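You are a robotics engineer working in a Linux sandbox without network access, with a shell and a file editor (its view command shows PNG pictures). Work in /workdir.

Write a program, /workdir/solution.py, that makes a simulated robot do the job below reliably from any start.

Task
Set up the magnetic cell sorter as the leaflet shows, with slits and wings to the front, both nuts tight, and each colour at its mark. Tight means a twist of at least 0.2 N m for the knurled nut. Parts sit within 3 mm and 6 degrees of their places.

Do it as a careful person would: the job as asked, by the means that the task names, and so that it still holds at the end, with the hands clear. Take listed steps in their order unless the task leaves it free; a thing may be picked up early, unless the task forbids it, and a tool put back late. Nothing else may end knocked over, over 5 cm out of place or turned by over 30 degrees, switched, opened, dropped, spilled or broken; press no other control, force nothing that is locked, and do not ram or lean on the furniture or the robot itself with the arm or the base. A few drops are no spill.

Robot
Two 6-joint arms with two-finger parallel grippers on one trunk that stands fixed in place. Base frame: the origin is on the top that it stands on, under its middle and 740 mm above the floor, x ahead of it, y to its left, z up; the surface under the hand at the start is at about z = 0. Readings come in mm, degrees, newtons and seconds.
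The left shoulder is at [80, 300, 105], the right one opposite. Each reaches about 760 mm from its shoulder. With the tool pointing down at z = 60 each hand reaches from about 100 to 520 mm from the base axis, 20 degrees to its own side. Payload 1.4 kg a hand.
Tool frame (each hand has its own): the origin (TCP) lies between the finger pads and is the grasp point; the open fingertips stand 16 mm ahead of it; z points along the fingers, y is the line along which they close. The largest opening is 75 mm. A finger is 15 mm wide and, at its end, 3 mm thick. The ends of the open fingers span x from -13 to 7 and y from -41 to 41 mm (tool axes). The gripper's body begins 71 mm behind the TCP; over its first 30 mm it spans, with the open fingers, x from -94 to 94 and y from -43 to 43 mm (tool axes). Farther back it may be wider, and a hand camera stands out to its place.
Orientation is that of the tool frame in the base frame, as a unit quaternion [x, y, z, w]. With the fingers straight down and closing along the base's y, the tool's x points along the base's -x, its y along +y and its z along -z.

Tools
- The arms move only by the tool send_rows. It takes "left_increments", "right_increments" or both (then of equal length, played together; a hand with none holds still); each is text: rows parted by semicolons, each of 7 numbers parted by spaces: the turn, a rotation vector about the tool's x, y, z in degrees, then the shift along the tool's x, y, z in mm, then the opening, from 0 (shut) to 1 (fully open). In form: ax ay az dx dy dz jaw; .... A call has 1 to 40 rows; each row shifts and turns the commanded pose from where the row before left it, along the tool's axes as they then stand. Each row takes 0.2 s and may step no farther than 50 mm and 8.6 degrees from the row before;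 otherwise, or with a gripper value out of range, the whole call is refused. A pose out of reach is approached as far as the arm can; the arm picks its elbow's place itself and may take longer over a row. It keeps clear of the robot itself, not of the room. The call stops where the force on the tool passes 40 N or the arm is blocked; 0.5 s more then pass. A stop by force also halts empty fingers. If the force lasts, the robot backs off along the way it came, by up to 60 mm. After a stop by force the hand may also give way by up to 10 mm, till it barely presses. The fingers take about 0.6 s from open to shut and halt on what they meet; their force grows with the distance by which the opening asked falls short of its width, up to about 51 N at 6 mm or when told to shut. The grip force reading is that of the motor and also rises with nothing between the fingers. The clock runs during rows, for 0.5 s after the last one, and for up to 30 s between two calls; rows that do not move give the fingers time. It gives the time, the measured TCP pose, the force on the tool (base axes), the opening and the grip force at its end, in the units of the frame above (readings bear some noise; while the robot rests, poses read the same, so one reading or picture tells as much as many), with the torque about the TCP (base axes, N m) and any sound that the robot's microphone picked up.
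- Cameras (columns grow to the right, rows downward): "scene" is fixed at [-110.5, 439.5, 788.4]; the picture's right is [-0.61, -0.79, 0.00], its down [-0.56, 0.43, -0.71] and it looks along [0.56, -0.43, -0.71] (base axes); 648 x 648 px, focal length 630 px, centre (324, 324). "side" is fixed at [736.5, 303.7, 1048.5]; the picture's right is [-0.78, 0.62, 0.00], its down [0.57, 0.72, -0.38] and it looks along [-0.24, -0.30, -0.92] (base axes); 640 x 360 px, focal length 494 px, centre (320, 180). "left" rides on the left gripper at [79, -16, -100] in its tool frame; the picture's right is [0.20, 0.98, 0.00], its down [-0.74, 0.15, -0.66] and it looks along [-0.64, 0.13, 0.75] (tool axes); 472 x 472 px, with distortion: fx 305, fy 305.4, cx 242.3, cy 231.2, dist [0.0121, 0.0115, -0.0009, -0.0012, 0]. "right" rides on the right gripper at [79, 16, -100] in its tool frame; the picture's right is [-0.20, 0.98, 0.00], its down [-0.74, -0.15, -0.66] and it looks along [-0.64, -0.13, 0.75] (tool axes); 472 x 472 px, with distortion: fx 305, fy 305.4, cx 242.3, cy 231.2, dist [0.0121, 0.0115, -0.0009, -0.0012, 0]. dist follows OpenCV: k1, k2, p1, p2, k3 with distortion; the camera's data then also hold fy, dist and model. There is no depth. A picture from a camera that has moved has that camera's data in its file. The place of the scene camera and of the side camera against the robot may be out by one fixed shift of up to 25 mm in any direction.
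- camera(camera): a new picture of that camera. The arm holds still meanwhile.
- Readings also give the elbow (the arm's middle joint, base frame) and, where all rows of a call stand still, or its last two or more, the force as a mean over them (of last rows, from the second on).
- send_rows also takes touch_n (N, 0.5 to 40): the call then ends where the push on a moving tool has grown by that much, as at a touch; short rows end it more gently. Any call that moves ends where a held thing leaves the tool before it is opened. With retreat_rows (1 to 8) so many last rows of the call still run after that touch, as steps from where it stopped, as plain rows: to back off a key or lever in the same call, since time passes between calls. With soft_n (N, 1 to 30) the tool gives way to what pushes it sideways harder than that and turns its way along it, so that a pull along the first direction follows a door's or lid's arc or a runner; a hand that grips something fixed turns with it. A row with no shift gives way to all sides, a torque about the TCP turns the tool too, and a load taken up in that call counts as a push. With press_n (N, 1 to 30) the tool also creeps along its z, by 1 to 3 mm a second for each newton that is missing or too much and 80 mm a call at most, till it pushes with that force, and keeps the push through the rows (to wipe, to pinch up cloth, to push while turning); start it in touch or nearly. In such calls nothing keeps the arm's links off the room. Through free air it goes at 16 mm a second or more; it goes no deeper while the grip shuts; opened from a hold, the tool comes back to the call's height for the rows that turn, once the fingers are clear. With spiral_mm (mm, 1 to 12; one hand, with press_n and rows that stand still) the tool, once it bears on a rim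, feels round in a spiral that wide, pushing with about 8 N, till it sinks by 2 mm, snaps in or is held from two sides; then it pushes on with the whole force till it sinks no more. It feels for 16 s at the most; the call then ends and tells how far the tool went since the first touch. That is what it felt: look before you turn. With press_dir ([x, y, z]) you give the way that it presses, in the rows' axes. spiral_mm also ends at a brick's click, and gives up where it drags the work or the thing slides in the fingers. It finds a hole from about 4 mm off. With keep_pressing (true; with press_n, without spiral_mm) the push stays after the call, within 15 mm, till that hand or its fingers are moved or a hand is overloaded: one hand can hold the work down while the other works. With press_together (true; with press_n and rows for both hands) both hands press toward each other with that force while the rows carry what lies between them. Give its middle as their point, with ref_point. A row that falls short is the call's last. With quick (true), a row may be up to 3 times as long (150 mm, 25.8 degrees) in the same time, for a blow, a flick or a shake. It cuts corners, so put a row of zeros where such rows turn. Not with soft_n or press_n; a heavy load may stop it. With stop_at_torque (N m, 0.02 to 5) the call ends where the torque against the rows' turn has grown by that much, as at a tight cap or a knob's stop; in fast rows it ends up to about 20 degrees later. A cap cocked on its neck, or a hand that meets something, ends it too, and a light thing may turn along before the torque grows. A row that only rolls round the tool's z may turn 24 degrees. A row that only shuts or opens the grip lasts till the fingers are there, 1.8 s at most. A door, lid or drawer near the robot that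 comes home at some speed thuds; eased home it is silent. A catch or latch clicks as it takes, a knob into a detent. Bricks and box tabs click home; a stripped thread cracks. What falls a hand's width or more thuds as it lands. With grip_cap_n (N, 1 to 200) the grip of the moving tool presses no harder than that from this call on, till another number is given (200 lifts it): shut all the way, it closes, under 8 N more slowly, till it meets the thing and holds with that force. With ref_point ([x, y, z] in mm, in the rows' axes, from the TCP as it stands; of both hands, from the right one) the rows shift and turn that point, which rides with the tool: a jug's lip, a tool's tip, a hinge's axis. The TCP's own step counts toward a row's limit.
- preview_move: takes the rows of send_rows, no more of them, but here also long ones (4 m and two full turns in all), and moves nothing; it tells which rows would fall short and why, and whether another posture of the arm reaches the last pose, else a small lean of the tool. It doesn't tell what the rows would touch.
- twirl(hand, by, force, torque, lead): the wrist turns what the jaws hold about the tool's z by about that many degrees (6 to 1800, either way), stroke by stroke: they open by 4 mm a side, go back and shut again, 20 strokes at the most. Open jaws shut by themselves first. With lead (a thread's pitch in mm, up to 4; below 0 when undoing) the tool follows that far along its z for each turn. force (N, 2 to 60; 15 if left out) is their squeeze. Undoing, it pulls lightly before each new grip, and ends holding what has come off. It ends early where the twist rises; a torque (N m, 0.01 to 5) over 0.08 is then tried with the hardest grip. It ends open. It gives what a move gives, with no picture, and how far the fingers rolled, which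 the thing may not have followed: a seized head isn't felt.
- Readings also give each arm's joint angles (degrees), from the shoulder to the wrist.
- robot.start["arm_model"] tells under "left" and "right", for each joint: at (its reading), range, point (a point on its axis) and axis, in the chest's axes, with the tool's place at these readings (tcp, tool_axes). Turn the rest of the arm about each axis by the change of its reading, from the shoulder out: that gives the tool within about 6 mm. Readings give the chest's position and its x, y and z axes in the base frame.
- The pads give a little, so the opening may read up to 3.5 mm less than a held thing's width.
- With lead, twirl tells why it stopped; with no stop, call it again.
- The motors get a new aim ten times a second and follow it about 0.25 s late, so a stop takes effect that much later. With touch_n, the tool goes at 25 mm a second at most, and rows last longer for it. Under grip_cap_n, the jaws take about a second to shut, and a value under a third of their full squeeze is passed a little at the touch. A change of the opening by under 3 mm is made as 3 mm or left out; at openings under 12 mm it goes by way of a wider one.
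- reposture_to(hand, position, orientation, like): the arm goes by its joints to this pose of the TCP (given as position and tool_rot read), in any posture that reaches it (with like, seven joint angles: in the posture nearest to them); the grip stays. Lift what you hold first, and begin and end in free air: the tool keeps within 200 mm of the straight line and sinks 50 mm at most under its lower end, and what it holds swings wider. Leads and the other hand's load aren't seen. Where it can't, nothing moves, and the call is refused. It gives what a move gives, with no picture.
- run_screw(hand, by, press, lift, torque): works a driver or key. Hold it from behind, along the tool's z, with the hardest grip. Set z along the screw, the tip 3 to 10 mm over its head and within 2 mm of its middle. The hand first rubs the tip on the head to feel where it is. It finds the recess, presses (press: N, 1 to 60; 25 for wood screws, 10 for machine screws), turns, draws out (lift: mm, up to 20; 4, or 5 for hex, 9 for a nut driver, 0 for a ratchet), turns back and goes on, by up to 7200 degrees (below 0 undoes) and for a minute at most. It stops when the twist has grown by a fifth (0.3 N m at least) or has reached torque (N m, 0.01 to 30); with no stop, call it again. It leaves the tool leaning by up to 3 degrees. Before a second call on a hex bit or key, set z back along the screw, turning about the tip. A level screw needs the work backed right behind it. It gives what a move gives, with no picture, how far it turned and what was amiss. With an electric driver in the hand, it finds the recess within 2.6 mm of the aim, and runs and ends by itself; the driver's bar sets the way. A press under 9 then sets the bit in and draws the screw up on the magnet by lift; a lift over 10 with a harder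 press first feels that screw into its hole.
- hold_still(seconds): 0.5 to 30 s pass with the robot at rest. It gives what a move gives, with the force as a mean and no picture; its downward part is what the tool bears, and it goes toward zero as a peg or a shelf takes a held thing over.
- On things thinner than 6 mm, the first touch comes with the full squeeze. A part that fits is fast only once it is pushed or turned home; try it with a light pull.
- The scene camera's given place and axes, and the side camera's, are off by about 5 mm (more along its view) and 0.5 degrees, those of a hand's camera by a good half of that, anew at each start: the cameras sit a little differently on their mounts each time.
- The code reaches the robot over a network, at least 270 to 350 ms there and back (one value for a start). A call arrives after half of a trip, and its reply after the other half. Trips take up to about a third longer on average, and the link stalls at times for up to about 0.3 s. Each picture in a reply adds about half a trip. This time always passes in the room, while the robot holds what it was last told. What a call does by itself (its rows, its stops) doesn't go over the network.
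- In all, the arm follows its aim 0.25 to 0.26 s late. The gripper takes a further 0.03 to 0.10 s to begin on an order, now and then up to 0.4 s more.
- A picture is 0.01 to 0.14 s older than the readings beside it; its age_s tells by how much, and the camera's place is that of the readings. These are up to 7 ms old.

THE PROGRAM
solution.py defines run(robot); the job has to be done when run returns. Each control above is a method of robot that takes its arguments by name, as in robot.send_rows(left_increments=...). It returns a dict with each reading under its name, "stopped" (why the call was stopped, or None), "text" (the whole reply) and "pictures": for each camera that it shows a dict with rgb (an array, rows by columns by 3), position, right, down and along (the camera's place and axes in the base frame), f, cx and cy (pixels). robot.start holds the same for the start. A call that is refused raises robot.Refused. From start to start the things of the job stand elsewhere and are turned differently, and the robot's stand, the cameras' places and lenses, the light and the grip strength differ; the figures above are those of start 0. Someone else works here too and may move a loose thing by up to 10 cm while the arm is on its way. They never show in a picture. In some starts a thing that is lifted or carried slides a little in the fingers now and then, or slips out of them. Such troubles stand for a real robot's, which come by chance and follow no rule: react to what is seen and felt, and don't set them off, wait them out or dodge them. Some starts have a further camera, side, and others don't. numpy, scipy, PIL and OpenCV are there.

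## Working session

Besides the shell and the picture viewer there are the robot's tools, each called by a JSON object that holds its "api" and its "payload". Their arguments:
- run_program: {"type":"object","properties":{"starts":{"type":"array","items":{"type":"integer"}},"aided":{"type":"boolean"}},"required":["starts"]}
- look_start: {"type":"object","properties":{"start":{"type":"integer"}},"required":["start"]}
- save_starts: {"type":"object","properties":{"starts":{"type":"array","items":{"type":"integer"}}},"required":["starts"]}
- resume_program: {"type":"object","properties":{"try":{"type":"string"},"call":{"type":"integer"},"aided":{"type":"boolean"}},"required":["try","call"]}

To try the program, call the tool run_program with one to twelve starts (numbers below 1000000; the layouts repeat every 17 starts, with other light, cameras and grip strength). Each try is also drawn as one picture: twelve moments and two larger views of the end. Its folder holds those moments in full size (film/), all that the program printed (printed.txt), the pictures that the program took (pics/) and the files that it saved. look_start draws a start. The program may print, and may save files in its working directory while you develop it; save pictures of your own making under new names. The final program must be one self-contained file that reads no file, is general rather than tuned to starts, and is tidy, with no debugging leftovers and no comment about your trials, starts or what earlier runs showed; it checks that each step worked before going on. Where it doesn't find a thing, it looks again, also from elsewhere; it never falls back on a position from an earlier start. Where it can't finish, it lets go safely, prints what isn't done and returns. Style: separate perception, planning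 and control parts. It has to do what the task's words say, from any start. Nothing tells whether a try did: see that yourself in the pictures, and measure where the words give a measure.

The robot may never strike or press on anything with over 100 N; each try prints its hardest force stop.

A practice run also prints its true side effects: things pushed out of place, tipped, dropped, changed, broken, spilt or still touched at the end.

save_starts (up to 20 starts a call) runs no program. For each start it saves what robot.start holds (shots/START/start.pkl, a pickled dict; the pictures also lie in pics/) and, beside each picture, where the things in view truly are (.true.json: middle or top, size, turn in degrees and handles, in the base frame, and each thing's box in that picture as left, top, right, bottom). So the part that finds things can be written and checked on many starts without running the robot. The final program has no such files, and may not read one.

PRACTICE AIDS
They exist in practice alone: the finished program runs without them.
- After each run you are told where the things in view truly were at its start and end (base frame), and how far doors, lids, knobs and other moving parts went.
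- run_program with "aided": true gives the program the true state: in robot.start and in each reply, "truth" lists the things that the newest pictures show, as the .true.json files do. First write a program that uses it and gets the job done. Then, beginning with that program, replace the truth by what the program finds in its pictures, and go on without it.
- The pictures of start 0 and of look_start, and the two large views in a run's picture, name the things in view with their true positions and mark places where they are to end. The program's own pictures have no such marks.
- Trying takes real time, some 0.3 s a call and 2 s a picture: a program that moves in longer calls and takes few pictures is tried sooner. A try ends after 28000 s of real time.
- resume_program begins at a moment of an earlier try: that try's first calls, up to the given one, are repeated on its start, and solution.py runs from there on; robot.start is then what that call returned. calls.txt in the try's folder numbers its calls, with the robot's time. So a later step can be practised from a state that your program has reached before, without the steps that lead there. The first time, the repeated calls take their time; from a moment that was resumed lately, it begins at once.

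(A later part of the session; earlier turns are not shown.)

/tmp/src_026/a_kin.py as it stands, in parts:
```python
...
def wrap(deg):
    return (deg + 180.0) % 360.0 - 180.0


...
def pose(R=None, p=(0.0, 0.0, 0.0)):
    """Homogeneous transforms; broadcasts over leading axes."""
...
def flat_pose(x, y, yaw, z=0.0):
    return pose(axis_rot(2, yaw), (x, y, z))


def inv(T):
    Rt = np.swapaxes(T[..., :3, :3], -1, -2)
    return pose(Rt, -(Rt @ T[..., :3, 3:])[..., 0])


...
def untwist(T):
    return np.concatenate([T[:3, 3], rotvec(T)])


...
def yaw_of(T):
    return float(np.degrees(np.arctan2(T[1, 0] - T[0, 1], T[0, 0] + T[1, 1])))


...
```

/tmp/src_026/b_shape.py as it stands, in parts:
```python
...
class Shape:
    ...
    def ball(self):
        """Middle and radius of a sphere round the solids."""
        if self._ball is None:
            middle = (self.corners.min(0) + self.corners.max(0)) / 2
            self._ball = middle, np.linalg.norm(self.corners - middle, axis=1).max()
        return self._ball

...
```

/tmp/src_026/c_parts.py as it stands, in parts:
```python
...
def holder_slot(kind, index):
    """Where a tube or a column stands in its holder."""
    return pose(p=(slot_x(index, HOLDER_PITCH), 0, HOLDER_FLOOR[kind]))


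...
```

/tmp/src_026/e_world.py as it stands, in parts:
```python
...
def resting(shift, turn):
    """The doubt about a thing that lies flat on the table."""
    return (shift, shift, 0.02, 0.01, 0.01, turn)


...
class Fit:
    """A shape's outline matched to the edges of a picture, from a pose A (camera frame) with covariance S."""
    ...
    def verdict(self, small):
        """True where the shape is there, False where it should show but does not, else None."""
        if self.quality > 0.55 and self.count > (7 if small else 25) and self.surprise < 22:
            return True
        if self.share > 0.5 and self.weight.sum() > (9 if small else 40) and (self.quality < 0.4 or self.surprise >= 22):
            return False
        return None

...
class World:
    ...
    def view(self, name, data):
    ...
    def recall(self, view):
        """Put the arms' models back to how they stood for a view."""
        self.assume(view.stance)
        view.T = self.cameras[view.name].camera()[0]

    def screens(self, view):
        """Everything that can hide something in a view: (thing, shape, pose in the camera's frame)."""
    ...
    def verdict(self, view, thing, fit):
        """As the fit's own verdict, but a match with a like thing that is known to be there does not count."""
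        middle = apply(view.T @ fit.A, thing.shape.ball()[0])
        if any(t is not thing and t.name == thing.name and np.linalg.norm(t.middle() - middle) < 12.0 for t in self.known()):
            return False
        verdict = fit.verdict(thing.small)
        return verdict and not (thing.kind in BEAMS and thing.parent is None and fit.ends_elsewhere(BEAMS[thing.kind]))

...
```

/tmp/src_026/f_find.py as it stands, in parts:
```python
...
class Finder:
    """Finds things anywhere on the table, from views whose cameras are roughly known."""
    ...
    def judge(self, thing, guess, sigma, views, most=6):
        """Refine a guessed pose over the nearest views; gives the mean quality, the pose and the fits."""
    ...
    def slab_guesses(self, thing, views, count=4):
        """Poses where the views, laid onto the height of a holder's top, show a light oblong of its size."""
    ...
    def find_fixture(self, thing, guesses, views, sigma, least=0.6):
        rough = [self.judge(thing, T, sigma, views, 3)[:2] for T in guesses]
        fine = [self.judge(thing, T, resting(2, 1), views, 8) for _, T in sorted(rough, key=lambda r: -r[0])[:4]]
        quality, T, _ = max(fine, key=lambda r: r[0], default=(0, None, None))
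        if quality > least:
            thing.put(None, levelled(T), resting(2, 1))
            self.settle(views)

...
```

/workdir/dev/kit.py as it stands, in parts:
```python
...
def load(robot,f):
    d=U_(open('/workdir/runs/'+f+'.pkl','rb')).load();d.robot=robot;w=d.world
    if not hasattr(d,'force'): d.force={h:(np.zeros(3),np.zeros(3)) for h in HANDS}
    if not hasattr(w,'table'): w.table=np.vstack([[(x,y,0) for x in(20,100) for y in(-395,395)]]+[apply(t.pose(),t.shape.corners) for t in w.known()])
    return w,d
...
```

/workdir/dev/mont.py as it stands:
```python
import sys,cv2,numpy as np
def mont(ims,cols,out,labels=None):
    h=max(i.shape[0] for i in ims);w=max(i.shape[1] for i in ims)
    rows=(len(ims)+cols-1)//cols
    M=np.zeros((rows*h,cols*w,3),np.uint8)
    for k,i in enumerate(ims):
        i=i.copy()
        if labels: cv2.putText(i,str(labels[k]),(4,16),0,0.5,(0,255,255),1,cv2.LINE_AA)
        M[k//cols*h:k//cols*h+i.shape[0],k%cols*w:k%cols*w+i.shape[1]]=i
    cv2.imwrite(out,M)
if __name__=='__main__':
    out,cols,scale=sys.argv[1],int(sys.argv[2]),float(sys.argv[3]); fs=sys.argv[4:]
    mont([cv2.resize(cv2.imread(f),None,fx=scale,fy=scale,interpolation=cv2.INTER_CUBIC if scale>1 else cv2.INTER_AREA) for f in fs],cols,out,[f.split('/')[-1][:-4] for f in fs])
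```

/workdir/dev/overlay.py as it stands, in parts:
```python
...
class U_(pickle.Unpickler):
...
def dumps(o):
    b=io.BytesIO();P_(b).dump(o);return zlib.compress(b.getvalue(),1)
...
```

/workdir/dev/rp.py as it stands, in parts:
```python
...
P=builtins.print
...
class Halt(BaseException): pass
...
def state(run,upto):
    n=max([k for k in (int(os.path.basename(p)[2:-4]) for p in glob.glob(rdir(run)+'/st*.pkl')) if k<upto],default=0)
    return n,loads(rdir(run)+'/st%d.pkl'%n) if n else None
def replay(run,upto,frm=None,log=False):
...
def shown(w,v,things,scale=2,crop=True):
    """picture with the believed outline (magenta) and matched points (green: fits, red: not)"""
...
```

```bash
cd /workdir && sed -n 150,549p src/e_world.py
```

```text
        """What the joints read when they truly stand at q."""
        return q - self.error(q - self.terms[0], self.side)

    def pose(self):
        return self.foot @ self.kin.forward(self.true_joints())

    def shyness(self, tools):
        """A cost for poses of the tool that are like those at which something has gone wrong."""
        apart = (tools[..., None, :3, :] - self.mishaps[:, :3]) / (0.4, 0.4, 0.4, 30.0)
        return 6.0 * np.exp(-np.square(apart).sum((-1, -2))).sum(-1)

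    def root(self):
        """Where the arm's upright axis stands on the table."""
        return planar(apply(self.foot, self.kin.root))

    def frame(self):
        """The tool's true pose, and how it moves (in the base frame) with each error."""
        factors = self.factors(self.q, self.side)
        at, along, T = self.kin.axes(self.q + (self.terms * factors).sum(0))
        screws = adjoint(self.foot) @ np.vstack([np.radians(np.cross(at, along)).T, along.T])
        J = self.belief.zeros()
        J[:, self.block] = np.hstack([adjoint(self.foot @ pose(p=self.kin.root)), np.zeros((6, 6))]
                                     + [screws * f for f in factors])
        return self.foot @ T, J

    def camera(self):
        T, J = self.frame()
        J[:, self.block.start + 6:self.block.start + 12] = adjoint(T @ self.mount)
        return T @ self.mount, J


class Thing:
    """A rigid thing whose pose is given in the frame of its parent: the table (None), a thing or an arm."""

    def __init__(self, belief, kind, shape, colour=None):
        self.belief, self.kind, self.shape, self.colour = belief, kind, shape, colour
        self.name = f"{colour} {kind}" if kind in ("tube", "strainer") else kind
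        self.parent = self.local = self.origin = None
        self.seated, self.misses = False, 0
        self.block = belief.add(self, 6)

    @property
    def known(self):
        return self.local is not None

    @property
    def small(self):
        return self.kind in ("tube", "strainer", "nut", "column")

    @property
    def held(self):
        return isinstance(self.parent, ArmModel) or (self.parent is not None and self.parent.held)

    def lineage(self):
        """The things that it rests on, from the table up, and itself."""
        return (self.parent.lineage() if isinstance(self.parent, Thing) else []) + [self]

    def middle(self):
        return apply(self.pose(), self.shape.ball()[0])

    def correct(self, step):
        if self.known and step.any():
            self.local = self.local @ twist(step)

    def pose(self):
        return self.local if self.parent is None else self.parent.pose() @ self.local

    def frame(self):
        T, J = (np.eye(4), self.belief.zeros()) if self.parent is None else self.parent.frame()
        T = T @ self.local
        J[:, self.block] = adjoint(T)
        return T, J

    def put(self, parent, local, sigma):
        """Start afresh from a pose; sigma is given along the parent's axes."""
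        self.parent, self.local = parent, np.array(local, float)
        self.belief.reset(self.block, np.zeros(6))
        self.loosen(sigma)

    def loosen(self, sigma):
        turn = adjoint(pose(self.local[:3, :3].T))
        self.belief.widen(self.block, turn @ np.diag(np.square(sigma, dtype=float)) @ turn.T)

    def hand_to(self, parent):
        """Keep the pose, but from now on move with another parent."""
        T, J = self.frame()
        P, JP = (np.eye(4), self.belief.zeros()) if parent is None else parent.frame()
        self.belief.replace(self.block, adjoint(inv(T)) @ (J - JP))
        self.parent, self.local = parent, inv(P) @ T


def relative(frame, of):
    """The pose of one frame in another, with the Jacobian along its own axes."""
    (C, JC), (T, JT) = frame(), of()
    return inv(C) @ T, adjoint(inv(T)) @ (JT - JC)


class Fit:
    """A shape's outline matched to the edges of a picture, from a pose A (camera frame) with covariance S."""

    NOISE, NUISANCE = 0.45, np.array([0.15, 0.15, 0.2, 0.35])

    def __init__(self, picture, shape, A, S, shown):
        self.picture, self.shape, self.A, self.shown = picture, shape, A, shown
        self.S = S + np.diag([1e-4] * 6)
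        self.start, self.weight = A, np.zeros(0)
        self.quality = self.count = self.share = self.surprise = 0.0
        if self.choose_points():
            doubt = self.doubt(self.S)
            if doubt > 1.3:
                doubt = self.search()
            for reach in [r for r in (9.0, 6.0, 4.0) if r < 3.5 * doubt] + [3.0, 2.0, 2.0]:
                if reach > 2.0 and not self.choose_points():
                    break
                self.refine(reach)

    def choose_points(self):
        points = self.shape.outline(inv(self.A)[:3, 3])
        self.points = points[self.shown(self.A, points[:, :3])]
        self.share = len(self.points) / max(len(points), 1)
        if len(self.points) < 8:
            self.quality = self.count = 0.0
            return False
        self.linearise()
        return True

    def linearise(self):
        R, P = self.A[:3, :3], self.points
        X = apply(self.A, P[:, :3])
        self.uv, self.n = self.picture.normals(X, P[:, 3:6] @ R.T, P[:, 6:9] @ R.T)
        self.J = self.slopes(X, P[:, :3], self.n)
        self.weight = P[:, 12] * np.clip(Shape.STEP * self.picture.f[0] / X[:, 2] / 3.0, 0.3, 1.3)

    def slopes(self, X, P, n):
        """Pixels moved along n for each small motion of the shape."""
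        nf = n * self.picture.f
        g = np.column_stack([nf / X[:, 2:], -(nf * X[:, :2]).sum(1) / X[:, 2] ** 2]) @ self.A[:3, :3]
        return np.hstack([g, np.radians(np.cross(P, g))])

    def doubt(self, S):
        return float(np.sqrt(np.percentile(((self.J @ S) * self.J).sum(1), 85)))

    def search(self):
        """Slide the outline over the picture to where it agrees best; gives the doubt that is left, in pixels."""
        middle = np.tile(self.points[:, :3].mean(0), (2, 1))
        J = self.slopes(apply(self.A, middle), middle, np.eye(2))
        spread = J @ self.S @ J.T + 0.5 * np.eye(2)
        radius = min(3.2 * np.sqrt(np.linalg.eigvalsh(spread)[1]), 40.0)
        steps = np.arange(-16, 17) * max(1.0, radius / 16)
        shifts = np.stack(np.meshgrid(steps, steps), -1).reshape(-1, 2)
        far = ((shifts @ np.linalg.inv(spread)) * shifts).sum(1)
        shifts, far = shifts[far < 11], far[far < 11]
        some = slice(None, None, len(self.uv) // 110 + 1)
        score = self.weight[some] @ self.picture.agreement(self.uv[some], self.n[some], self.points[some, 9:12], shifts)
        gain = self.S @ J.T @ np.linalg.inv(spread)
        self.A = self.A @ twist(gain @ shifts[(score / self.weight[some].sum() - 0.004 * far).argmax()])
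        return self.doubt(self.S - gain @ J @ self.S)

    def refine(self, reach):
        self.linearise()
        offset, clear, lighter = self.picture.edges(self.uv, self.n, self.points[:, 9:12], reach)
        J = np.column_stack([self.J, self.n, np.ones(len(offset)), lighter])
        prior = np.zeros((10, 10))
        prior[:6, :6], prior[6:, 6:] = np.linalg.inv(self.S), np.diag(self.NUISANCE ** -2)
        away = np.concatenate([untwist(inv(self.start) @ self.A), np.zeros(4)])
        x = np.zeros(10)
        for scale in (0.6, 0.35, 0.25):
            w = self.weight * clear / (1 + ((offset - J @ x) / (scale * reach)) ** 2) ** 1.5 / self.NOISE ** 2
            H, g = J.T @ (J * w[:, None]), J.T @ (w * offset)
            x = np.linalg.solve(H + prior, g - prior @ away)
        self.A = self.A @ twist(x[:6])
        self.residual, self.used = offset - J @ x, w
        self.count = self.weight @ (clear * (np.abs(self.residual) < 1.0))
        self.quality = self.count / self.weight.sum()
        self.surprise = float((away + x)[:6] @ prior[:6, :6] @ (away + x)[:6])
        spare = H[:6, 6:] @ np.linalg.inv((H + prior)[6:, 6:])
        self.H = H[:6, :6] - spare @ H[6:, :6]
        self.g = g[:6] - spare @ g[6:] - self.H @ x[:6]

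    def verdict(self, small):
        """True where the shape is there, False where it should show but does not, else None."""
        if self.quality > 0.55 and self.count > (7 if small else 25) and self.surprise < 22:
            return True
        if self.share > 0.5 and self.weight.sum() > (9 if small else 40) and (self.quality < 0.4 or self.surprise >= 22):
            return False
        return None

    def ends_elsewhere(self, colour):
        """Whether a beam's colour stops short of an end or goes on past it; its holes also match one hole along."""
        (x, y, z), eye = self.shape.corners.max(0), inv(self.A)[:3, 3]
        for end, past in product((-1, 1), (False, True)):
            P = np.array([(end * (x + along), side * (y - 6.0), z) for along in ((11, 16, 21) if past else (-6, -11, -16)) for side in (-1, 1)])
            P = P[self.shown(self.A, P) & ~(past & self.shape.hides(eye, 2 * P - eye, 4.0))]
            if len(P) > 2:
                column, row = self.picture.project(apply(self.A, P)).round().astype(int).T
                if (self.picture.mask(colour, 0.25 if past else 0.12)[row, column] == past).all():
                    return True
        return False

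    def score(self):
        """Matched outline less unmatched outline."""
        return self.count * (2 - 1 / self.quality) if self.quality else -np.inf

    def likelihood(self):
        """Information and gradient about the fitted pose, allowing for flaws in the shape."""
        middle, radius = self.shape.ball()
        flaws = np.diag(np.square([0.12] * 3 + [min(0.4, 12.0 / radius)] * 3))
        depth = (middle - inv(self.A)[:3, 3]) * min(0.02, 0.5 / radius)
        flaws[:3, :3] += np.outer(depth, depth)
        soften = np.linalg.inv(np.eye(6) + self.H @ flaws)
        H = soften @ self.H
        return (H + H.T) / 2, soften @ self.g


class View:
    """A picture, and how the arms stood when it was taken."""

    def __init__(self, picture, stance):
        self.picture, self.name, self.stance, self.T = picture, picture.name, stance, picture.stated
        self.verdict, self.screens = {}, []


class World:
    """The estimate of the arms, the cameras and the things on the table."""

    NUDGE, SWAY = resting(3.0, 2.0), (5.0, 5.0, 5.0, 0.8, 0.8, 2.0)

    def __init__(self, start):
        self.belief = belief = Belief()
        pictures = {name: Picture(name, data) for name, data in start["pictures"].items()}
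        self.arms = {hand: ArmModel(belief, hand, read_pose(start, hand), pictures[hand].stated) for hand in HANDS}
        self.cameras = {name: self.arms.get(name) or FixedCamera(belief, p.stated) for name, p in pictures.items()}
        self.greys = {}
        self.stand, self.rack = Thing(belief, "stand", stand_shape()), Thing(belief, "rack", rack_shape())
        self.bar = Thing(belief, "bar", bar_shape())
        self.nuts = [Thing(belief, "nut", nut_shape()) for _ in range(2)]
        self.tubes = [Thing(belief, "tube", tube_shape(c), c) for c in COLOURS]
        self.columns = [Thing(belief, "column", column_shape()) for _ in range(4)]
        self.strainers = [Thing(belief, "strainer", strainer_shape(c), c) for c in COLOURS]
        self.tube_holder = Thing(belief, "tube holder", holder_shape(-18.7, 18.7, 29.1))
        self.column_holder = Thing(belief, "column holder", holder_shape(-14.6, 21.3, 49.2))
        self.spare_holder = Thing(belief, "spare holder", holder_shape(-19.0, 19.0, 16.0, True))
        self.leaflet = Thing(belief, "leaflet", leaflet_shape())
        self.things = [self.stand, self.bar, self.rack, self.column_holder, self.tube_holder, self.spare_holder,
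                       *self.tubes, *self.strainers, *self.nuts, *self.columns, self.leaflet]
        self.ground = np.zeros((0, 3))
        self.table = np.array([(x, y, 0.0) for x in (40, 80) for y in (-280, 280)])
        for arm in self.arms.values():
            self.claim(arm.kin.spheres(arm.q)[0], 58.0)
            self.claim([arm.kin.root], 115.0)

    def claim(self, points, margin):
        """Count the room round these points as part of the work place."""
        ring = margin * axis_rot(2, np.arange(0, 360, 30))[:, :, 0]
        ground = np.vstack([self.ground, (np.asarray(points)[:, None] + ring).reshape(-1, 3)])
        self.ground = ground[ConvexHull(ground[:, :2]).vertices]

    def inland(self, points):
        """How far points lie inside what is known to be table."""
        edge = ConvexHull(self.table[:, :2]).equations
        return -(points[..., :2] @ edge[:, :2].T + edge[:, 2]).max(-1)

    def known(self):
        return [t for t in self.things if t.known]

    def held_by(self, hand):
        return next((t for t in self.things if t.parent is self.arms[hand]), None)

    def view(self, name, data):
        picture = Picture(name, data)
        if name in self.arms:
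            arm = self.arms[name]
            arm.moved(arm.kin.inverse(picture.stated @ inv(arm.stated_mount))[0], arm.side)
        view = View(picture, self.stance())
        view.T = self.cameras[name].camera()[0]
        grey = picture.table_colour(view.T)
        if grey is not None:
            self.greys[name] = grey
        picture.balance(self.greys.get(name, np.full(3, Picture.GREY)))
        return view

    def stance(self):
        return {hand: (arm.q, arm.side, arm.width, arm.load) for hand, arm in self.arms.items()}

    def assume(self, stance):
        for hand, (q, side, width, load) in stance.items():
            arm = self.arms[hand]
            arm.moved(q, side)
            arm.width, arm.load = width, load

    @contextmanager
    def meanwhile(self):
        """For work on earlier views; afterwards the arms' models stand as the arms do."""
        stance = self.stance()
        yield
        self.assume(stance)

    def recall(self, view):
        """Put the arms' models back to how they stood for a view."""
        self.assume(view.stance)
        view.T = self.cameras[view.name].camera()[0]

    def screens(self, view):
        """Everything that can hide something in a view: (thing, shape, pose in the camera's frame)."""
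        back = inv(view.T)
        found = [(t, t.shape, back @ t.pose()) for t in self.known()]
        for hand, arm in self.arms.items():
            found.append((arm, gripper_shape(round(arm.width)), back @ arm.pose()))
            if hand != view.name:
                found.append((arm, limb_shape(arm.kin, arm.true_joints()), back @ arm.foot))
        return [(owner, shape, inv(A), apply(A, shape.ball()[0]), shape.ball()[1]) for owner, shape, A in found]

    @staticmethod
    def clear(picture, screens, X, but=None):
        """Which points (camera frame) lie in the picture with nothing in front of them."""
        ok = picture.sees(X)
        rays, depth = unit(X), np.linalg.norm(X, axis=1)
        for owner, shape, back, middle, radius in screens:
            along = rays @ middle
            near = ok & (middle @ middle - along ** 2 < (radius + 3) ** 2) & (along - radius < depth)
            if owner is not but and near.any():
                ok[near] = ~shape.hides(back[:3, 3], apply(back, X[near]), 1.0)
        return ok

    def shown(self, view, thing, screens):
        return lambda A, P: (self.clear(view.picture, screens, apply(A, P), thing)
                             & ~thing.shape.hides(inv(A)[:3, 3], P, -0.4))

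    def fit(self, view, thing, screens, guess=None, sigma=np.zeros(6)):
        """Match a thing where it is believed to be, or else at a guessed pose in the base frame; sigma adds to the doubt."""
        camera = self.cameras[view.name].camera
        A, J = relative(camera, thing.frame if guess is None else lambda: (guess, self.belief.zeros()))
        S = 2.0 * J @ self.belief.P @ J.T
        if guess is not None:
            S[:2] = S[:, :2] = 0
        turn = adjoint(pose((view.T @ A)[:3, :3].T))
        return Fit(view.picture, thing.shape, A, S + turn @ np.diag(np.square(sigma, dtype=float)) @ turn.T,
                   self.shown(view, thing, screens))

    def verdict(self, view, thing, fit):
        """As the fit's own verdict, but a match with a like thing that is known to be there does not count."""
        middle = apply(view.T @ fit.A, thing.shape.ball()[0])
        if any(t is not thing and t.name == thing.name and np.linalg.norm(t.middle() - middle) < 12.0 for t in self.known()):
            return False
        verdict = fit.verdict(thing.small)
        return verdict and not (thing.kind in BEAMS and thing.parent is None and fit.ends_elsewhere(BEAMS[thing.kind]))

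    def follow(self, view, thing, screens):
        """Match a thing where it is believed to be, or a little off that where it shows clearly that it or the hand is."""
        fit = self.fit(view, thing, screens)
        if view.name in HANDS and thing.parent is None and fit.share > 0.3 and (fit.quality < 0.7 or fit.surprise > 14.0):
            for sigma in (self.NUDGE,) if thing.small else (self.NUDGE, self.SWAY):
                wide = self.fit(view, thing, screens, sigma=sigma)
                if self.verdict(view, thing, wide) and wide.quality > max(0.7, fit.quality + (0.15 if fit.surprise < 14.0 else -0.05)):
                    thing.loosen(self.NUDGE)
                    if sigma is self.SWAY:
                        self.arms[view.name].doubt()
                    return wide
        return fit

    def plausible(self, view, thing, fit):
        """Whether a match that was found without the belief's help agrees with it."""
        A, J = relative(self.cameras[view.name].camera, thing.frame)
        H, y = fit.likelihood()[0], untwist(inv(fit.A) @ A)
        return y @ np.linalg.solve(np.eye(6) + 2.0 * H @ J @ self.belief.P @ J.T, H @ y) < 25

    def accept(self, view, thing, fit):
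        camera = self.cameras[view.name].camera

        def measure():
            A, J = relative(camera, thing.frame)
            return untwist(inv(fit.A) @ A), J

        self.belief.update(measure, *fit.likelihood())
        view.T = camera()[0]

    def sight_fingers(self, view):
        """The open fingers tell how the hand's camera sits on its mount."""
        arm = self.arms.get(view.name)
        if arm is not None and arm.width > 74:
            A, J = relative(arm.camera, arm.frame)
            fit = Fit(view.picture, gripper_shape(75), A, 2.0 * J @ self.belief.P @ J.T,
                      lambda A, P: view.picture.sees(apply(A, P)))
            if fit.quality > 0.6:
                self.accept(view, arm, fit)

    def observe(self, view, things):
        """Take in what a view shows of these things; gives for each True (seen), False (not there) or None."""
        self.recall(view)
        verdict, screens = {}, None
        for thing in things:
            if thing.known:
                screens = screens or self.screens(view)
                fit = self.follow(view, thing, screens)
                verdict[thing] = self.verdict(view, thing, fit)
                if verdict[thing]:
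                    before = view.T
                    self.accept(view, thing, fit)
                    screens = screens if np.abs(untwist(inv(before) @ view.T)).max() < 0.3 else None
        return verdict
```

```bash
cd /workdir && cat > /tmp/c1.py <<'EOF'
exec(open('/workdir/dev/rp.py').read())
def fc(self, views):
    holder, columns = self.world.column_holder, self.world.columns
    self.find_fixture(holder, self.slab_guesses(holder, views), views, resting(3, 2))
    ways = (holder.local, holder.local @ flat_pose(0, 2 * holder.shape.ball()[0][1], 180))
    out=[]
    for T in ways:
        out.append((round(yaw_of(T)),[round(self.judge(columns[0], T @ holder_slot("column", i), resting(0.7, 0.1), views, 8)[0],2) for i in range(4)]))
    P(RUN,holder.local[:3,3].round(), *['%4d %s sum %.2f |'%(y,q,sum(q)) for y,q in sorted(out,key=lambda r:-abs(r[0]))],len(views))
    pickle.dump(dumps((self.world,views)),open('/tmp/cols_%s.pkl'%RUN,'wb'))
    raise Halt()
Finder.find_columns=fc
for RUN in sys.argv[1:]: replay(RUN,40,0)
EOF
export OMP_NUM_THREADS=1; ls -d runs/026* runs/024* | sed 's/runs.//' | xargs -n 6 -P 2 python /tmp/c1.py 2>&1 | sed 's/np.float64//g' | cut -c1-170
```

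```text
024_start17 [188.   4.   0.] -163 [(0.73), (0.76), (0.81), (0.79)] sum 3.09 |   17 [(0.43), (0.66), (0.52), (0.31)] sum 1.92 | 18
024_start20 [226. -13.   0.] -169 [(0.64), (0.64), (0.74), (0.79)] sum 2.81 |   11 [(0.41), (0.44), (0.36), (0.52)] sum 1.73 | 18
024_start22 [186. -11.   0.] -180 [(0.76), (0.75), (0.75), (0.68)] sum 2.94 |    0 [(0.66), (0.65), (0.5), (0.71)] sum 2.52 | 18
024_start23 [214.  24.   0.]  176 [(0.69), (0.71), (0.75), (0.75)] sum 2.90 |   -4 [(0.45), (0.36), (0.37), (0.7)] sum 1.88 | 18
024_start24 [283.   8.   0.] -179 [(0.67), (0.66), (0.69), (0.55)] sum 2.57 |    1 [(0.29), (0.53), (0.31), (0.33)] sum 1.46 | 18
024_start25 [215. -17.   0.] -176 [(0.69), (0.68), (0.69), (0.73)] sum 2.79 |    4 [(0.64), (0.55), (0.53), (0.44)] sum 2.16 | 18
024_start27 [189.  12.   0.]  180 [(0.6), (0.64), (0.57), (0.73)] sum 2.54 |    0 [(0.37), (0.38), (0.37), (0.36)] sum 1.48 | 18
024_start28 [174.  -1.   0.] -163 [(0.74), (0.74), (0.79), (0.83)] sum 3.10 |   17 [(0.43), (0.42), (0.29), (0.33)] sum 1.47 | 18
024_start30 [ 300. -415.    0.]  -96 [(0.77), (0.68), (0.83), (0.78)] sum 3.06 |   84 [(0.42), (0.41), (0.42), (0.43)] sum 1.68 | 20
024_start31 [288.  -6.   0.]  172 [(0.73), (0.73), (0.64), (0.65)] sum 2.75 |   -8 [(0.53), (0.41), (0.37), (0.36)] sum 1.67 | 18
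024_start32 [168. -13.   0.] -176 [(0.77), (0.79), (0.78), (0.76)] sum 3.10 |    4 [(0.42), (0.46), (0.79), (0.46)] sum 2.13 | 18
024_start33 [227. -13.   0.]  172 [(0.7), (0.66), (0.62), (0.71)] sum 2.69 |   -8 [(0.39), (0.36), (0.39), (0.44)] sum 1.58 | 18
026_start34 [189.   5.   0.] -163 [(0.68), (0.71), (0.73), (0.76)] sum 2.88 |   17 [(0.47), (0.41), (0.59), (0.55)] sum 2.02 | 18
026_start35 [237.  25.   0.] -174 [(0.59), (0.66), (0.69), (0.69)] sum 2.63 |    6 [(0.41), (0.58), (0.41), (0.37)] sum 1.77 | 18
026_start36 [243.  -6.   0.]  177 [(0.79), (0.78), (0.77), (0.75)] sum 3.09 |   -3 [(0.69), (0.56), (0.56), (0.57)] sum 2.38 | 18
026_start38 [252.  10.   0.] -176 [(0.8), (0.73), (0.75), (0.73)] sum 3.01 |    4 [(0.59), (0.37), (0.75), (0.65)] sum 2.36 | 18
026_start39 [187. -11.   0.] -180 [(0.72), (0.7), (0.78), (0.73)] sum 2.93 |    0 [(0.57), (0.47), (0.72), (0.65)] sum 2.41 | 18
026_start40 [214.  23.   0.]  176 [(0.78), (0.75), (0.8), (0.83)] sum 3.16 |   -4 [(0.48), (0.41), (0.38), (0.64)] sum 1.91 | 18
026_start41 [285.   9.   0.] -179 [(0.62), (0.64), (0.62), (0.52)] sum 2.40 |    1 [(0.22), (0.43), (0.42), (0.3)] sum 1.37 | 18
026_start43 [163.   7.   0.]  177 [(0.6), (0.54), (0.65), (0.5)] sum 2.29 |   -3 [(0.58), (0.67), (0.59), (0.56)] sum 2.40 | 18
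026_start44 [187.  18.   0.]  179 [(0.69), (0.65), (0.62), (0.72)] sum 2.68 |   -1 [(0.33), (0.41), (0.58), (0.43)] sum 1.75 | 18
026_start46 [197.  19.   0.]  175 [(0.57), (0.57), (0.62), (0.7)] sum 2.46 |   -5 [(0.34), (0.35), (0.38), (0.37)] sum 1.44 | 18
026_start48 [290.  -5.   0.]  172 [(0.77), (0.69), (0.65), (0.66)] sum 2.77 |   -8 [(0.4), (0.41), (0.53), (0.53)] sum 1.87 | 18
026_start49 [168. -12.   0.] -176 [(0.64), (0.77), (0.73), (0.73)] sum 2.87 |    4 [(0.53), (0.43), (0.65), (0.53)] sum 2.14 | 18
```

```bash
cd /workdir && grep -n "column" runs/026_start43/log.txt | cut -c1-190 | sed -n '1,8p'; grep "grasp.*column\|lower.*\|locate col" runs/026_start43/log.txt | tail -22 | cut -c1-150; echo; grep -n "column" runs/026_start46/log.txt | cut -c1-190 | head -30; grep "locate" runs/026_start46/log.txt | head -20 | cut -c1-150
```

```text
19:[66 153s]   look scene seen 15 missed ['column', 'column', 'column'] | stand True err(3 5 0) yaw -0
162:[547 1070s] >> Taking the column.
163:[547 1070s]  grasp left column (229 -2 52) tilt 30 grip (2 -0 72) q (68 9 106 51 116 60)
164:[550 1072s]   look left seen 15 missed [] | column True err(2 4 -0) yaw 2 stand True err(3 4 0) yaw -0
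166:[558 1085s]   look left seen 6 missed [] | column True err(5 2 1) yaw 1 stand None err(3 4 0) yaw -0 (33.2 0.2 63.9)
168:[568 1101s]   look left seen 6 missed [] | column True err(4 2 0) yaw 1 stand None err(3 4 0) yaw -0 (33.5 0.3 63.9)
169:[571 1106s]   look right seen 9 missed [] | column True err(3 3 0) yaw 1 stand True err(3 4 0) yaw -0 (33.7 0.2 63.3)
171:[584 1127s]   look left seen 7 missed [] | column True err(1 5 -1) yaw 2 stand True err(3 4 0) yaw -0
[216 397s]   lower True (2.3 -0.2 -1.3 0.1 -0.4 0.0) F (-3 2 -5) q (50 -15 123 30 101 18)
[547 1070s]  grasp left column (229 -2 52) tilt 30 grip (2 -0 72) q (68 9 106 51 116 60)
[566 1099s]   lower False (-2.7 -0.1 7.2 0.3 1.4 0.1) F (5 -2 4) q (43 14 81 53 94 14)
[580 1123s]   lower True (-0.7 0.2 0.2 0.0 -0.1 -0.0) F (3 -3 3) q (42 16 79 55 92 13)
[584 1127s]  grasp right column (186 3 52) tilt 40 grip (1 3 72) q (69 -15 134 21 90 2)
[605 1162s]   lower True (-0.9 -0.6 0.7 -0.1 0.2 -0.1) F (4 6 4) q (52 8 91 39 98 4)
[609 1166s]  grasp left column (142 7 52) tilt 15 grip (1 -1 73) q (74 5 109 54 97 30)
[628 1198s]   lower True (0.5 -0.9 -1.0 0.0 -0.1 0.1) F (-0 2 3) q (66 9 103 56 93 28)
[632 1202s]  grasp left column (184 4 52) tilt 40 grip (3 -2 72) q (75 -10 130 25 110 27)
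[649 1229s]   lower True (0.9 -0.6 -1.2 -0.1 -0.1 0.0) F (2 -1 2) q (38 -5 105 46 69 -19)
[655 1238s]  grasp right column (98 12 52) tilt 47 grip (-3 2 71) q (68 -7 128 36 47 -57)
[676 1273s]   lower True (0.0 -0.7 1.1 -0.4 0.0 -0.0) F (0 -1 5) q (53 7 112 54 45 -88)
[680 1277s]  grasp left column (186 2 52) tilt 40 grip (3 -2 72) q (74 -9 129 25 110 27)
[699 1313s]   lower False (-1.5 -0.1 15.6 0.2 0.5 0.1) F (2 0 3) q (38 -17 113 46 68 -18)
[710 1333s]   lower False (-1.1 -0.4 13.8 0.1 0.7 0.2) F (1 -0 4) q (38 -17 113 46 69 -18)
[718 1346s]   lower False (-2.1 0.4 14.0 0.2 0.8 0.0) F (2 -1 3) q (38 -17 113 46 68 -18)
[727 1360s]   lower True (-0.2 -0.2 1.6 0.1 0.3 0.1) F (1 -1 6) q (38 -17 116 43 68 -18)
[759 1422s]   lower True (-0.9 -1.4 -1.0 -0.5 0.9 0.1) F (3 -2 3) q (41 21 64 66 85 -1)
[778 1454s]   lower False (1.9 -3.3 6.0 -1.8 -1.2 -0.2) F (1 -2 7) q (42 2 90 49 85 0)
[793 1476s]   lower True (1.8 -1.8 -1.5 -0.4 -0.3 0.2) F (2 -2 3) q (42 1 92 47 86 0)
[814 1508s]   lower True (0.6 0.4 -1.2 -0.1 -0.6 0.1) F (1 -2 2) q (44 -3 93 56 87 2)
[834 1541s]   lower True (1.1 1.8 -0.3 0.9 -0.7 0.0) F (2 3 4) q (63 13 75 55 101 12)

7:[42 103s]   look scene seen 16 missed ['column', 'column', 'column', 'column'] | bar True err(7 2 -0) yaw 0 stand True err(7 1 0) yaw 1
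18:[62 140s]   look scene seen 17 missed ['column', 'column', 'column', 'column'] | nut True err(7 4 -0) stand True err(6 2 0) yaw 1 (718.5 -80.9 -0.0)
32:[87 183s]   look scene seen 16 missed ['column', 'column', 'column', 'column'] | nut True err(8 3 -0) stand True err(7 3 0) yaw 1 (615.3 -104.6 -0.0)
51:[125 265s]   look scene seen 12 missed ['column', 'column', 'column', 'column'] | stand True err(7 3 0) yaw 1
62:[143 305s]   look scene seen 17 missed ['column', 'column', 'column'] | stand True err(7 4 0) yaw -0
74:[161 342s]   look scene seen 11 missed ['column', 'column', 'column', 'column'] | stand True err(6 3 0) yaw 0
85:[186 396s]   look right seen 11 missed ['column'] | rack True err(5 2 0) yaw 0 stand None err(8 3 0) yaw -0
88:[191 406s]   look left seen 6 missed ['column'] | rack True err(6 2 -0) yaw 0 stand True err(8 3 0) yaw -0
90:[197 415s]   look scene seen 13 missed ['column'] | rack True err(8 2 0) yaw 0 stand True err(8 3 0) yaw 0 (-15.2 -0.0 32.4)
93:[202 425s]   look right seen 7 missed ['column', 'column', 'column', 'column'] | rack True err(8 2 -1) yaw -0 stand True err(8 3 0) yaw 0 (-15.4 -0.0 33.4)
94:[204 433s]   look right seen 13 missed ['column', 'column'] | rack True err(8 2 -1) yaw 0 stand True err(7 3 0) yaw 0 (-15.4 -0.0 33.4)
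99:[214 455s]   look scene seen 13 missed ['column'] | rack True err(8 2 -2) yaw 0 stand True err(7 3 0) yaw 0 (-15.5 -0.1 33.4)
101:[215 455s]  locate column True (223 13 5) yaw -5 up 1.00 err(8 -14 0) yaw -180
220:[624 1216s]   look left seen 4 missed ['column'] | nut True err(9 2 -1) stand None err(8 3 -0) yaw 0 (-97.9 10.2 147.9)
222:[633 1233s]   look left seen 4 missed ['column'] | nut True err(9 2 -1) stand None err(8 3 -0) yaw 0 (-97.8 10.1 147.5)
224:[639 1249s]   look left seen 4 missed ['column'] | nut True err(9 2 -1) stand None err(8 3 -0) yaw 0 (-97.7 10.1 146.9)
228:[655 1284s]   look left seen 4 missed ['column'] | nut True err(9 2 -1) stand None err(8 3 -0) yaw 0 (-97.7 10.1 146.0)
230:[661 1299s]   look left seen 4 missed ['column'] | nut True err(9 2 -1) stand None err(8 3 -0) yaw 0 (-97.7 10.1 145.4)
232:[668 1315s]   look left seen 4 missed ['column'] | nut True err(9 2 -1) stand None err(8 3 -0) yaw 0 (-97.6 10.1 144.9)
234:[677 1332s]   look left seen 4 missed ['column'] | nut True err(9 2 -1) stand None err(8 3 -0) yaw 0 (-97.6 10.1 144.4)
236:[684 1348s]   look left seen 4 missed ['column'] | nut True err(9 2 -1) stand None err(8 3 -0) yaw 0 (-97.6 10.1 144.0)
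240:[702 1385s]   look left seen 4 missed ['column'] | nut True err(9 2 -1) stand None err(8 3 -0) yaw 0 (-97.6 10.0 143.0)
242:[711 1403s]   look left seen 4 missed ['column'] | nut True err(9 2 -1) stand None err(8 3 -0) yaw 0 (-97.6 10.0 142.5)
245:[726 1433s]   look left seen 4 missed ['column'] | nut True err(9 2 -1) stand None err(8 3 -0) yaw 0 (-97.6 10.0 142.1)
248:[742 1464s]   look left seen 4 missed ['column'] | nut True err(9 2 -1) stand None err(8 3 -0) yaw 0 (-97.5 10.0 142.1)
251:[757 1494s]   look left seen 5 missed ['column'] | nut True err(9 2 -1) stand None err(8 3 -0) yaw 0 (-97.5 10.0 141.1)
256:[778 1530s]   look scene seen 12 missed ['column', 'column', 'column', 'column'] | nut True err(9 2 -1) stand True err(8 3 -0) yaw 0 (-97.7 10.0 141.3)
258:[782 1535s]   look left seen 13 missed ['column', 'column'] | nut True err(9 2 -1) stand True err(8 3 -0) yaw 0 (-97.6 10.0 141.2)
259:[785 1544s]   look right seen 10 missed ['column'] | nut True err(9 2 -1) stand True err(8 3 -0) yaw 0 (-97.7 10.0 141.1)
260:[787 1550s]   look right seen 3 missed ['column', 'column'] | nut None err(9 2 -1) stand None err(8 3 -0) yaw 0 (-97.7 10.0 141.1)
[47 113s]  locate bar True (674 -17 0) yaw -176 up 1.00 err(7 3 0) yaw 0
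[67 151s]  locate nut True (719 -81 -0) yaw -0 up 1.00 err(7 4 -0)
[92 194s]  locate nut True (615 -105 -0) yaw 0 up 1.00 err(8 3 -0)
[130 277s]  locate stand True (474 132 0) yaw 91 up 1.00 err(7 2 0) yaw 1
[148 314s]  locate stand True (507 108 0) yaw 76 up 1.00 err(7 3 0) yaw -0
[166 351s]  locate stand True (435 85 0) yaw 48 up 1.00 err(7 3 0) yaw 0
[215 455s]  locate column True (223 13 5) yaw -5 up 1.00 err(8 -14 0) yaw -180
[792 1567s]  locate column True (266 10 6) yaw -5 up 1.00 err(6 -13 1) yaw -180
[806 1591s]  locate column True (223 13 5) yaw -5 up 1.00 err(8 -14 0) yaw -180
[888 1744s]  locate column True (136 20 5) yaw -5 up 1.00 err(7 -14 -0) yaw -180
```

```bash
cd /workdir && cat > /tmp/c2.py <<'EOF'
exec(open('/workdir/dev/rp.py').read())
for RUN in ('026_start46','026_start43'):
    n,j=state(RUN,36); w=j.world
    P(RUN,n,yaw_of(w.column_holder.pose()),w.column_holder.pose()[:3,3],[ (c.pose()[:2,3].round(),round(yaw_of(c.pose()))) for c in w.columns])
    j=replay(RUN,n,0); w=j.world
    P(RUN,n,yaw_of(w.column_holder.pose()),w.column_holder.pose()[:3,3])
EOF
OMP_NUM_THREADS=1 python /tmp/c2.py; head -5 runs/026_start46/log.txt | cut -c1-200;  head -5 runs/026_start43/log.txt | cut -c1-200
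```

```text
026_start46 32 -4.636413559411888 [198.34  12.97  -0.  ] [(array([133.,  18.]), -5), (array([176.,  15.]), -5), (array([220.,  11.]), -5), (array([264.,   8.]), -5)]
026_start46 32 175.34898134150626 [197.24  19.4   -0.  ]
026_start43 33 177.07345498552323 [163.77   5.05  -0.  ] [(array([230.,   2.]), 177), (array([186.,   4.]), 177), (array([142.,   6.]), 177), (array([98.,  8.]), 177)]
026_start43 33 -2.9088237634447864 [163.73  -1.25  -0.  ]
[32 64s] survey: unknown [] stand err(5 -0 0) yaw 0 rack err(5 0 -0) yaw -0 bar err(5 1 -0) yaw 0 lying []
[32 64s] >> Drawing the bar nearer.
[32 64s]  rake right bar tip tilt 36 (700 -12) 177 -> (586 -14) -166
[34 92s]   look right seen 4 missed [] | bar True err(5 1 -0) yaw 1 stand True err(5 -0 0) yaw 0
[39 99s]   look right seen 5 missed [] | bar True err(6 3 -0) yaw 0 stand True err(7 1 0) yaw 1
[33 63s] survey: unknown [] stand err(2 4 0) yaw -0 rack err(2 4 -0) yaw -180 bar err(1 4 0) yaw 0 lying []
[33 63s] >> Moving the stand.
[33 63s]  tow left (-98+10.4j) (359 100) 90 -> (378 100) 102
[33 63s]  grasp left stand (359 100 77) tilt 50 grip (-98 10 72) q (45 2 126 2 89 0)
[36 93s]   look left seen 7 missed [] | stand True err(3 4 0) yaw -0
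```

```bash
cd /workdir && cat > /tmp/c2.py <<'EOF'
exec(open('/workdir/dev/rp.py').read())
for RUN in ('026_start46',):
    n,j=state(RUN,36); w=j.world
    j=replay(RUN,n,0); v=j.world
    for a,b in zip(w.things,v.things): P(a.name,untwist(inv(a.pose())@b.pose()))
EOF
OMP_NUM_THREADS=1 python /tmp/c2.py;  python /tmp/c2.py | sed -n 4p
```

```text
stand [ 1.    1.33 -0.    0.    0.   -0.01]
bar [ 1.66  0.5   0.    0.   -0.   -0.02]
rack [ 1.67  0.42 -0.    0.    0.   -0.03]
column holder [ -1.62   6.32  -0.    -0.    -0.   179.99]
tube holder [ 1.5   0.55 -0.    0.    0.   -0.01]
spare holder [-1.67 -0.27  0.    0.   -0.   -0.01]
green tube [ 1.52  0.54  0.01 -0.01 -0.05 -0.01]
orange tube [ 1.53  0.59 -0.01  0.01 -0.04 -0.01]
blue tube [ 1.42  0.38 -0.03  0.64  0.26 -0.01]
yellow tube [ 1.5   0.56  0.   -0.09 -0.05 -0.01]
green strainer [-1.71 -0.24  0.    0.    0.    0.  ]
orange strainer [-1.73 -0.27  0.   -0.   -0.   -0.  ]
blue strainer [-1.69 -0.29  0.   -0.   -0.    0.  ]
yellow strainer [-1.74 -0.25 -0.    0.    0.    0.01]
nut [-1.74 -0.29 -0.   -0.   -0.   -0.  ]
nut [-1.75 -0.28 -0.    0.    0.    0.  ]
column [130.38   6.3   -0.    -0.    -0.   179.99]
column [ 42.38   6.31  -0.    -0.    -0.   179.99]
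column [-45.62   6.32  -0.    -0.    -0.   179.99]
column [-133.62    6.34   -0.     -0.     -0.    179.99]
leaflet [ 1.31 -0.33  0.    0.    0.   -0.02]
column holder [ -1.62   6.32  -0.    -0.    -0.   179.99]
```

```bash
cd /workdir && cat > /tmp/c3.py <<'EOF'
exec(open('/workdir/dev/rp.py').read())
def margin(w,view):
    holder,col=w.column_holder,w.columns[0]
    w.recall(view);sc=w.screens(view)
    fit=w.fit(view,holder,sc,sigma=resting(2,1))
    if not fit.verdict(False): return None
    out=[]
    for A in (fit.A, fit.A@flat_pose(0, 2*holder.shape.ball()[0][1],180)):
        fits=[Fit(view.picture,col.shape,A@holder_slot("column",i),np.diag(np.square([.4,.4,.3,.3,.3,.3])),w.shown(view,col,sc)) for i in range(4)]
        out.append(sum(f.quality*(f.share>.25) for f in fits))
    return out[0]-out[1]
for RUN in sys.argv[1:]:
    w,views=U_(io.BytesIO(zlib.decompress(pickle.load(open('/tmp/cols_%s.pkl'%RUN,'rb'))))).load()
    sign=1 if abs(wrap(yaw_of(w.column_holder.pose())-(-96 if RUN.endswith('30') else 180)))<90 else -1
    m=[(v.name[0],margin(w,v)) for v in views];m=[(n,sign*x) for n,x in m if x is not None]
    P(RUN,'sum %.1f'%sum(x for _,x in m),' '.join('%s%.1f'%r for r in m))
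EOF
export OMP_NUM_THREADS=1; ls -d runs/026* runs/024* | sed 's/runs.//' | xargs -n 6 -P 2 python /tmp/c3.py 2>&1 | cut -c1-170
```

```text
024_start17 sum 15.1 s1.6 s1.7 s1.6 s2.0 l1.6 l0.7 l0.7 l2.0 r1.4 r0.1 r0.0 r1.6
024_start20 sum 18.0 s2.2 s1.9 s2.2 s1.8 l1.3 l0.8 l1.2 l0.9 l1.1 r1.5 r0.8 r0.9 r1.5
024_start22 sum 11.2 s1.5 s0.6 s1.5 s0.8 l0.9 l0.7 l1.1 l0.9 r0.9 r1.0 r0.1 r1.2
024_start23 sum 18.6 s2.0 s2.3 s2.1 s2.3 l1.2 l1.0 l1.5 l0.7 l1.5 r1.0 r0.8 r0.7 r1.6
024_start24 sum 18.9 s2.2 s1.3 s1.3 l1.7 l0.8 l2.0 l1.6 l0.6 l1.2 r1.3 r0.5 r1.1 r1.2 r0.3 r1.9
024_start25 sum 12.9 s0.7 s2.3 s0.9 s2.3 l0.8 l0.4 l1.2 l-0.3 r1.2 r0.9 r1.1 r1.4
024_start27 sum 15.8 s1.9 s1.7 s1.8 s1.7 l1.1 l0.5 l1.9 l0.9 r1.2 r0.9 r0.4 r0.4 r1.3
024_start28 sum 15.0 s2.2 s2.3 s2.0 s2.2 l1.6 l0.4 l0.6 l0.9 r0.6 r0.3 r0.6 r1.4
024_start30 sum 5.3 r-0.0 s0.3 s0.5 l2.2 r1.6 r0.6
024_start31 sum 21.4 s2.1 s1.1 s2.2 s1.1 l1.6 l0.7 l1.7 l1.2 l0.5 l1.1 r1.4 r1.3 r1.8 r1.2 r0.8 r1.7
024_start32 sum 13.6 s1.9 s1.9 s1.9 s1.9 l0.6 l-0.3 l0.8 l1.0 r1.3 r0.5 r0.7 r1.5
024_start33 sum 14.7 s2.1 s1.1 s2.1 s1.4 l1.1 l0.5 l0.6 l0.5 l1.0 r1.1 r0.9 r1.0 r1.2
026_start41 sum 16.6 s2.0 s1.5 s1.9 s1.6 l1.6 l1.4 l1.7 l1.5 l0.5 l1.2 r0.4 r0.5 r0.1 r0.8
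026_start43 sum 10.4 s1.8 s0.7 s1.9 s0.7 l0.5 l0.0 l1.1 l0.5 r0.6 r0.2 r1.0 r1.4
026_start44 sum 16.2 s1.6 s1.9 s1.5 s1.7 l0.9 l0.5 l1.6 l1.5 r1.2 r0.9 r0.8 r0.4 r1.8
026_start46 sum 13.9 s2.0 s1.0 s1.9 s1.1 l1.2 l0.5 l1.5 l1.2 r1.3 r0.3 r0.3 r1.5
026_start48 sum 21.0 s1.9 s1.6 s2.1 s1.4 l1.6 l1.0 l1.7 l1.1 l0.4 l1.4 r1.4 r0.9 r1.7 r1.3 r-0.3 r1.8
026_start49 sum 12.6 s2.1 s1.6 s2.1 s1.7 l0.6 l0.6 l0.4 l1.0 r0.3 r-0.1 r0.5 r1.7
026_start34 sum 7.8 s1.7 s-1.6 s1.8 s-1.1 l1.5 l0.4 l0.7 l1.3 r1.3 r0.2 r0.2 r1.5
026_start35 sum 19.8 s2.3 s1.9 s1.0 s1.9 l1.5 l1.0 l1.2 l1.1 l0.3 l1.4 r1.8 r0.8 r1.1 r1.0 r1.4
026_start36 sum 18.6 s1.2 s1.7 s1.3 s1.8 l1.2 l1.2 l1.5 l1.1 l1.5 r1.4 r1.4 r1.0 r1.0 r1.5
026_start38 sum 23.1 s1.8 s1.9 s1.8 s1.9 l1.8 l1.4 l2.0 l1.0 l0.4 l1.2 r1.8 r1.1 r1.7 r1.4 r0.3 r1.5
026_start39 sum 13.7 s1.0 s2.3 s1.1 s1.9 l1.0 l1.0 l0.9 l0.9 r1.2 r0.8 r0.3 r1.4
026_start40 sum 17.5 s2.4 s1.2 s2.4 s1.1 l1.2 l0.9 l1.6 l0.6 l1.1 r0.8 r1.0 r1.5 r1.6
```

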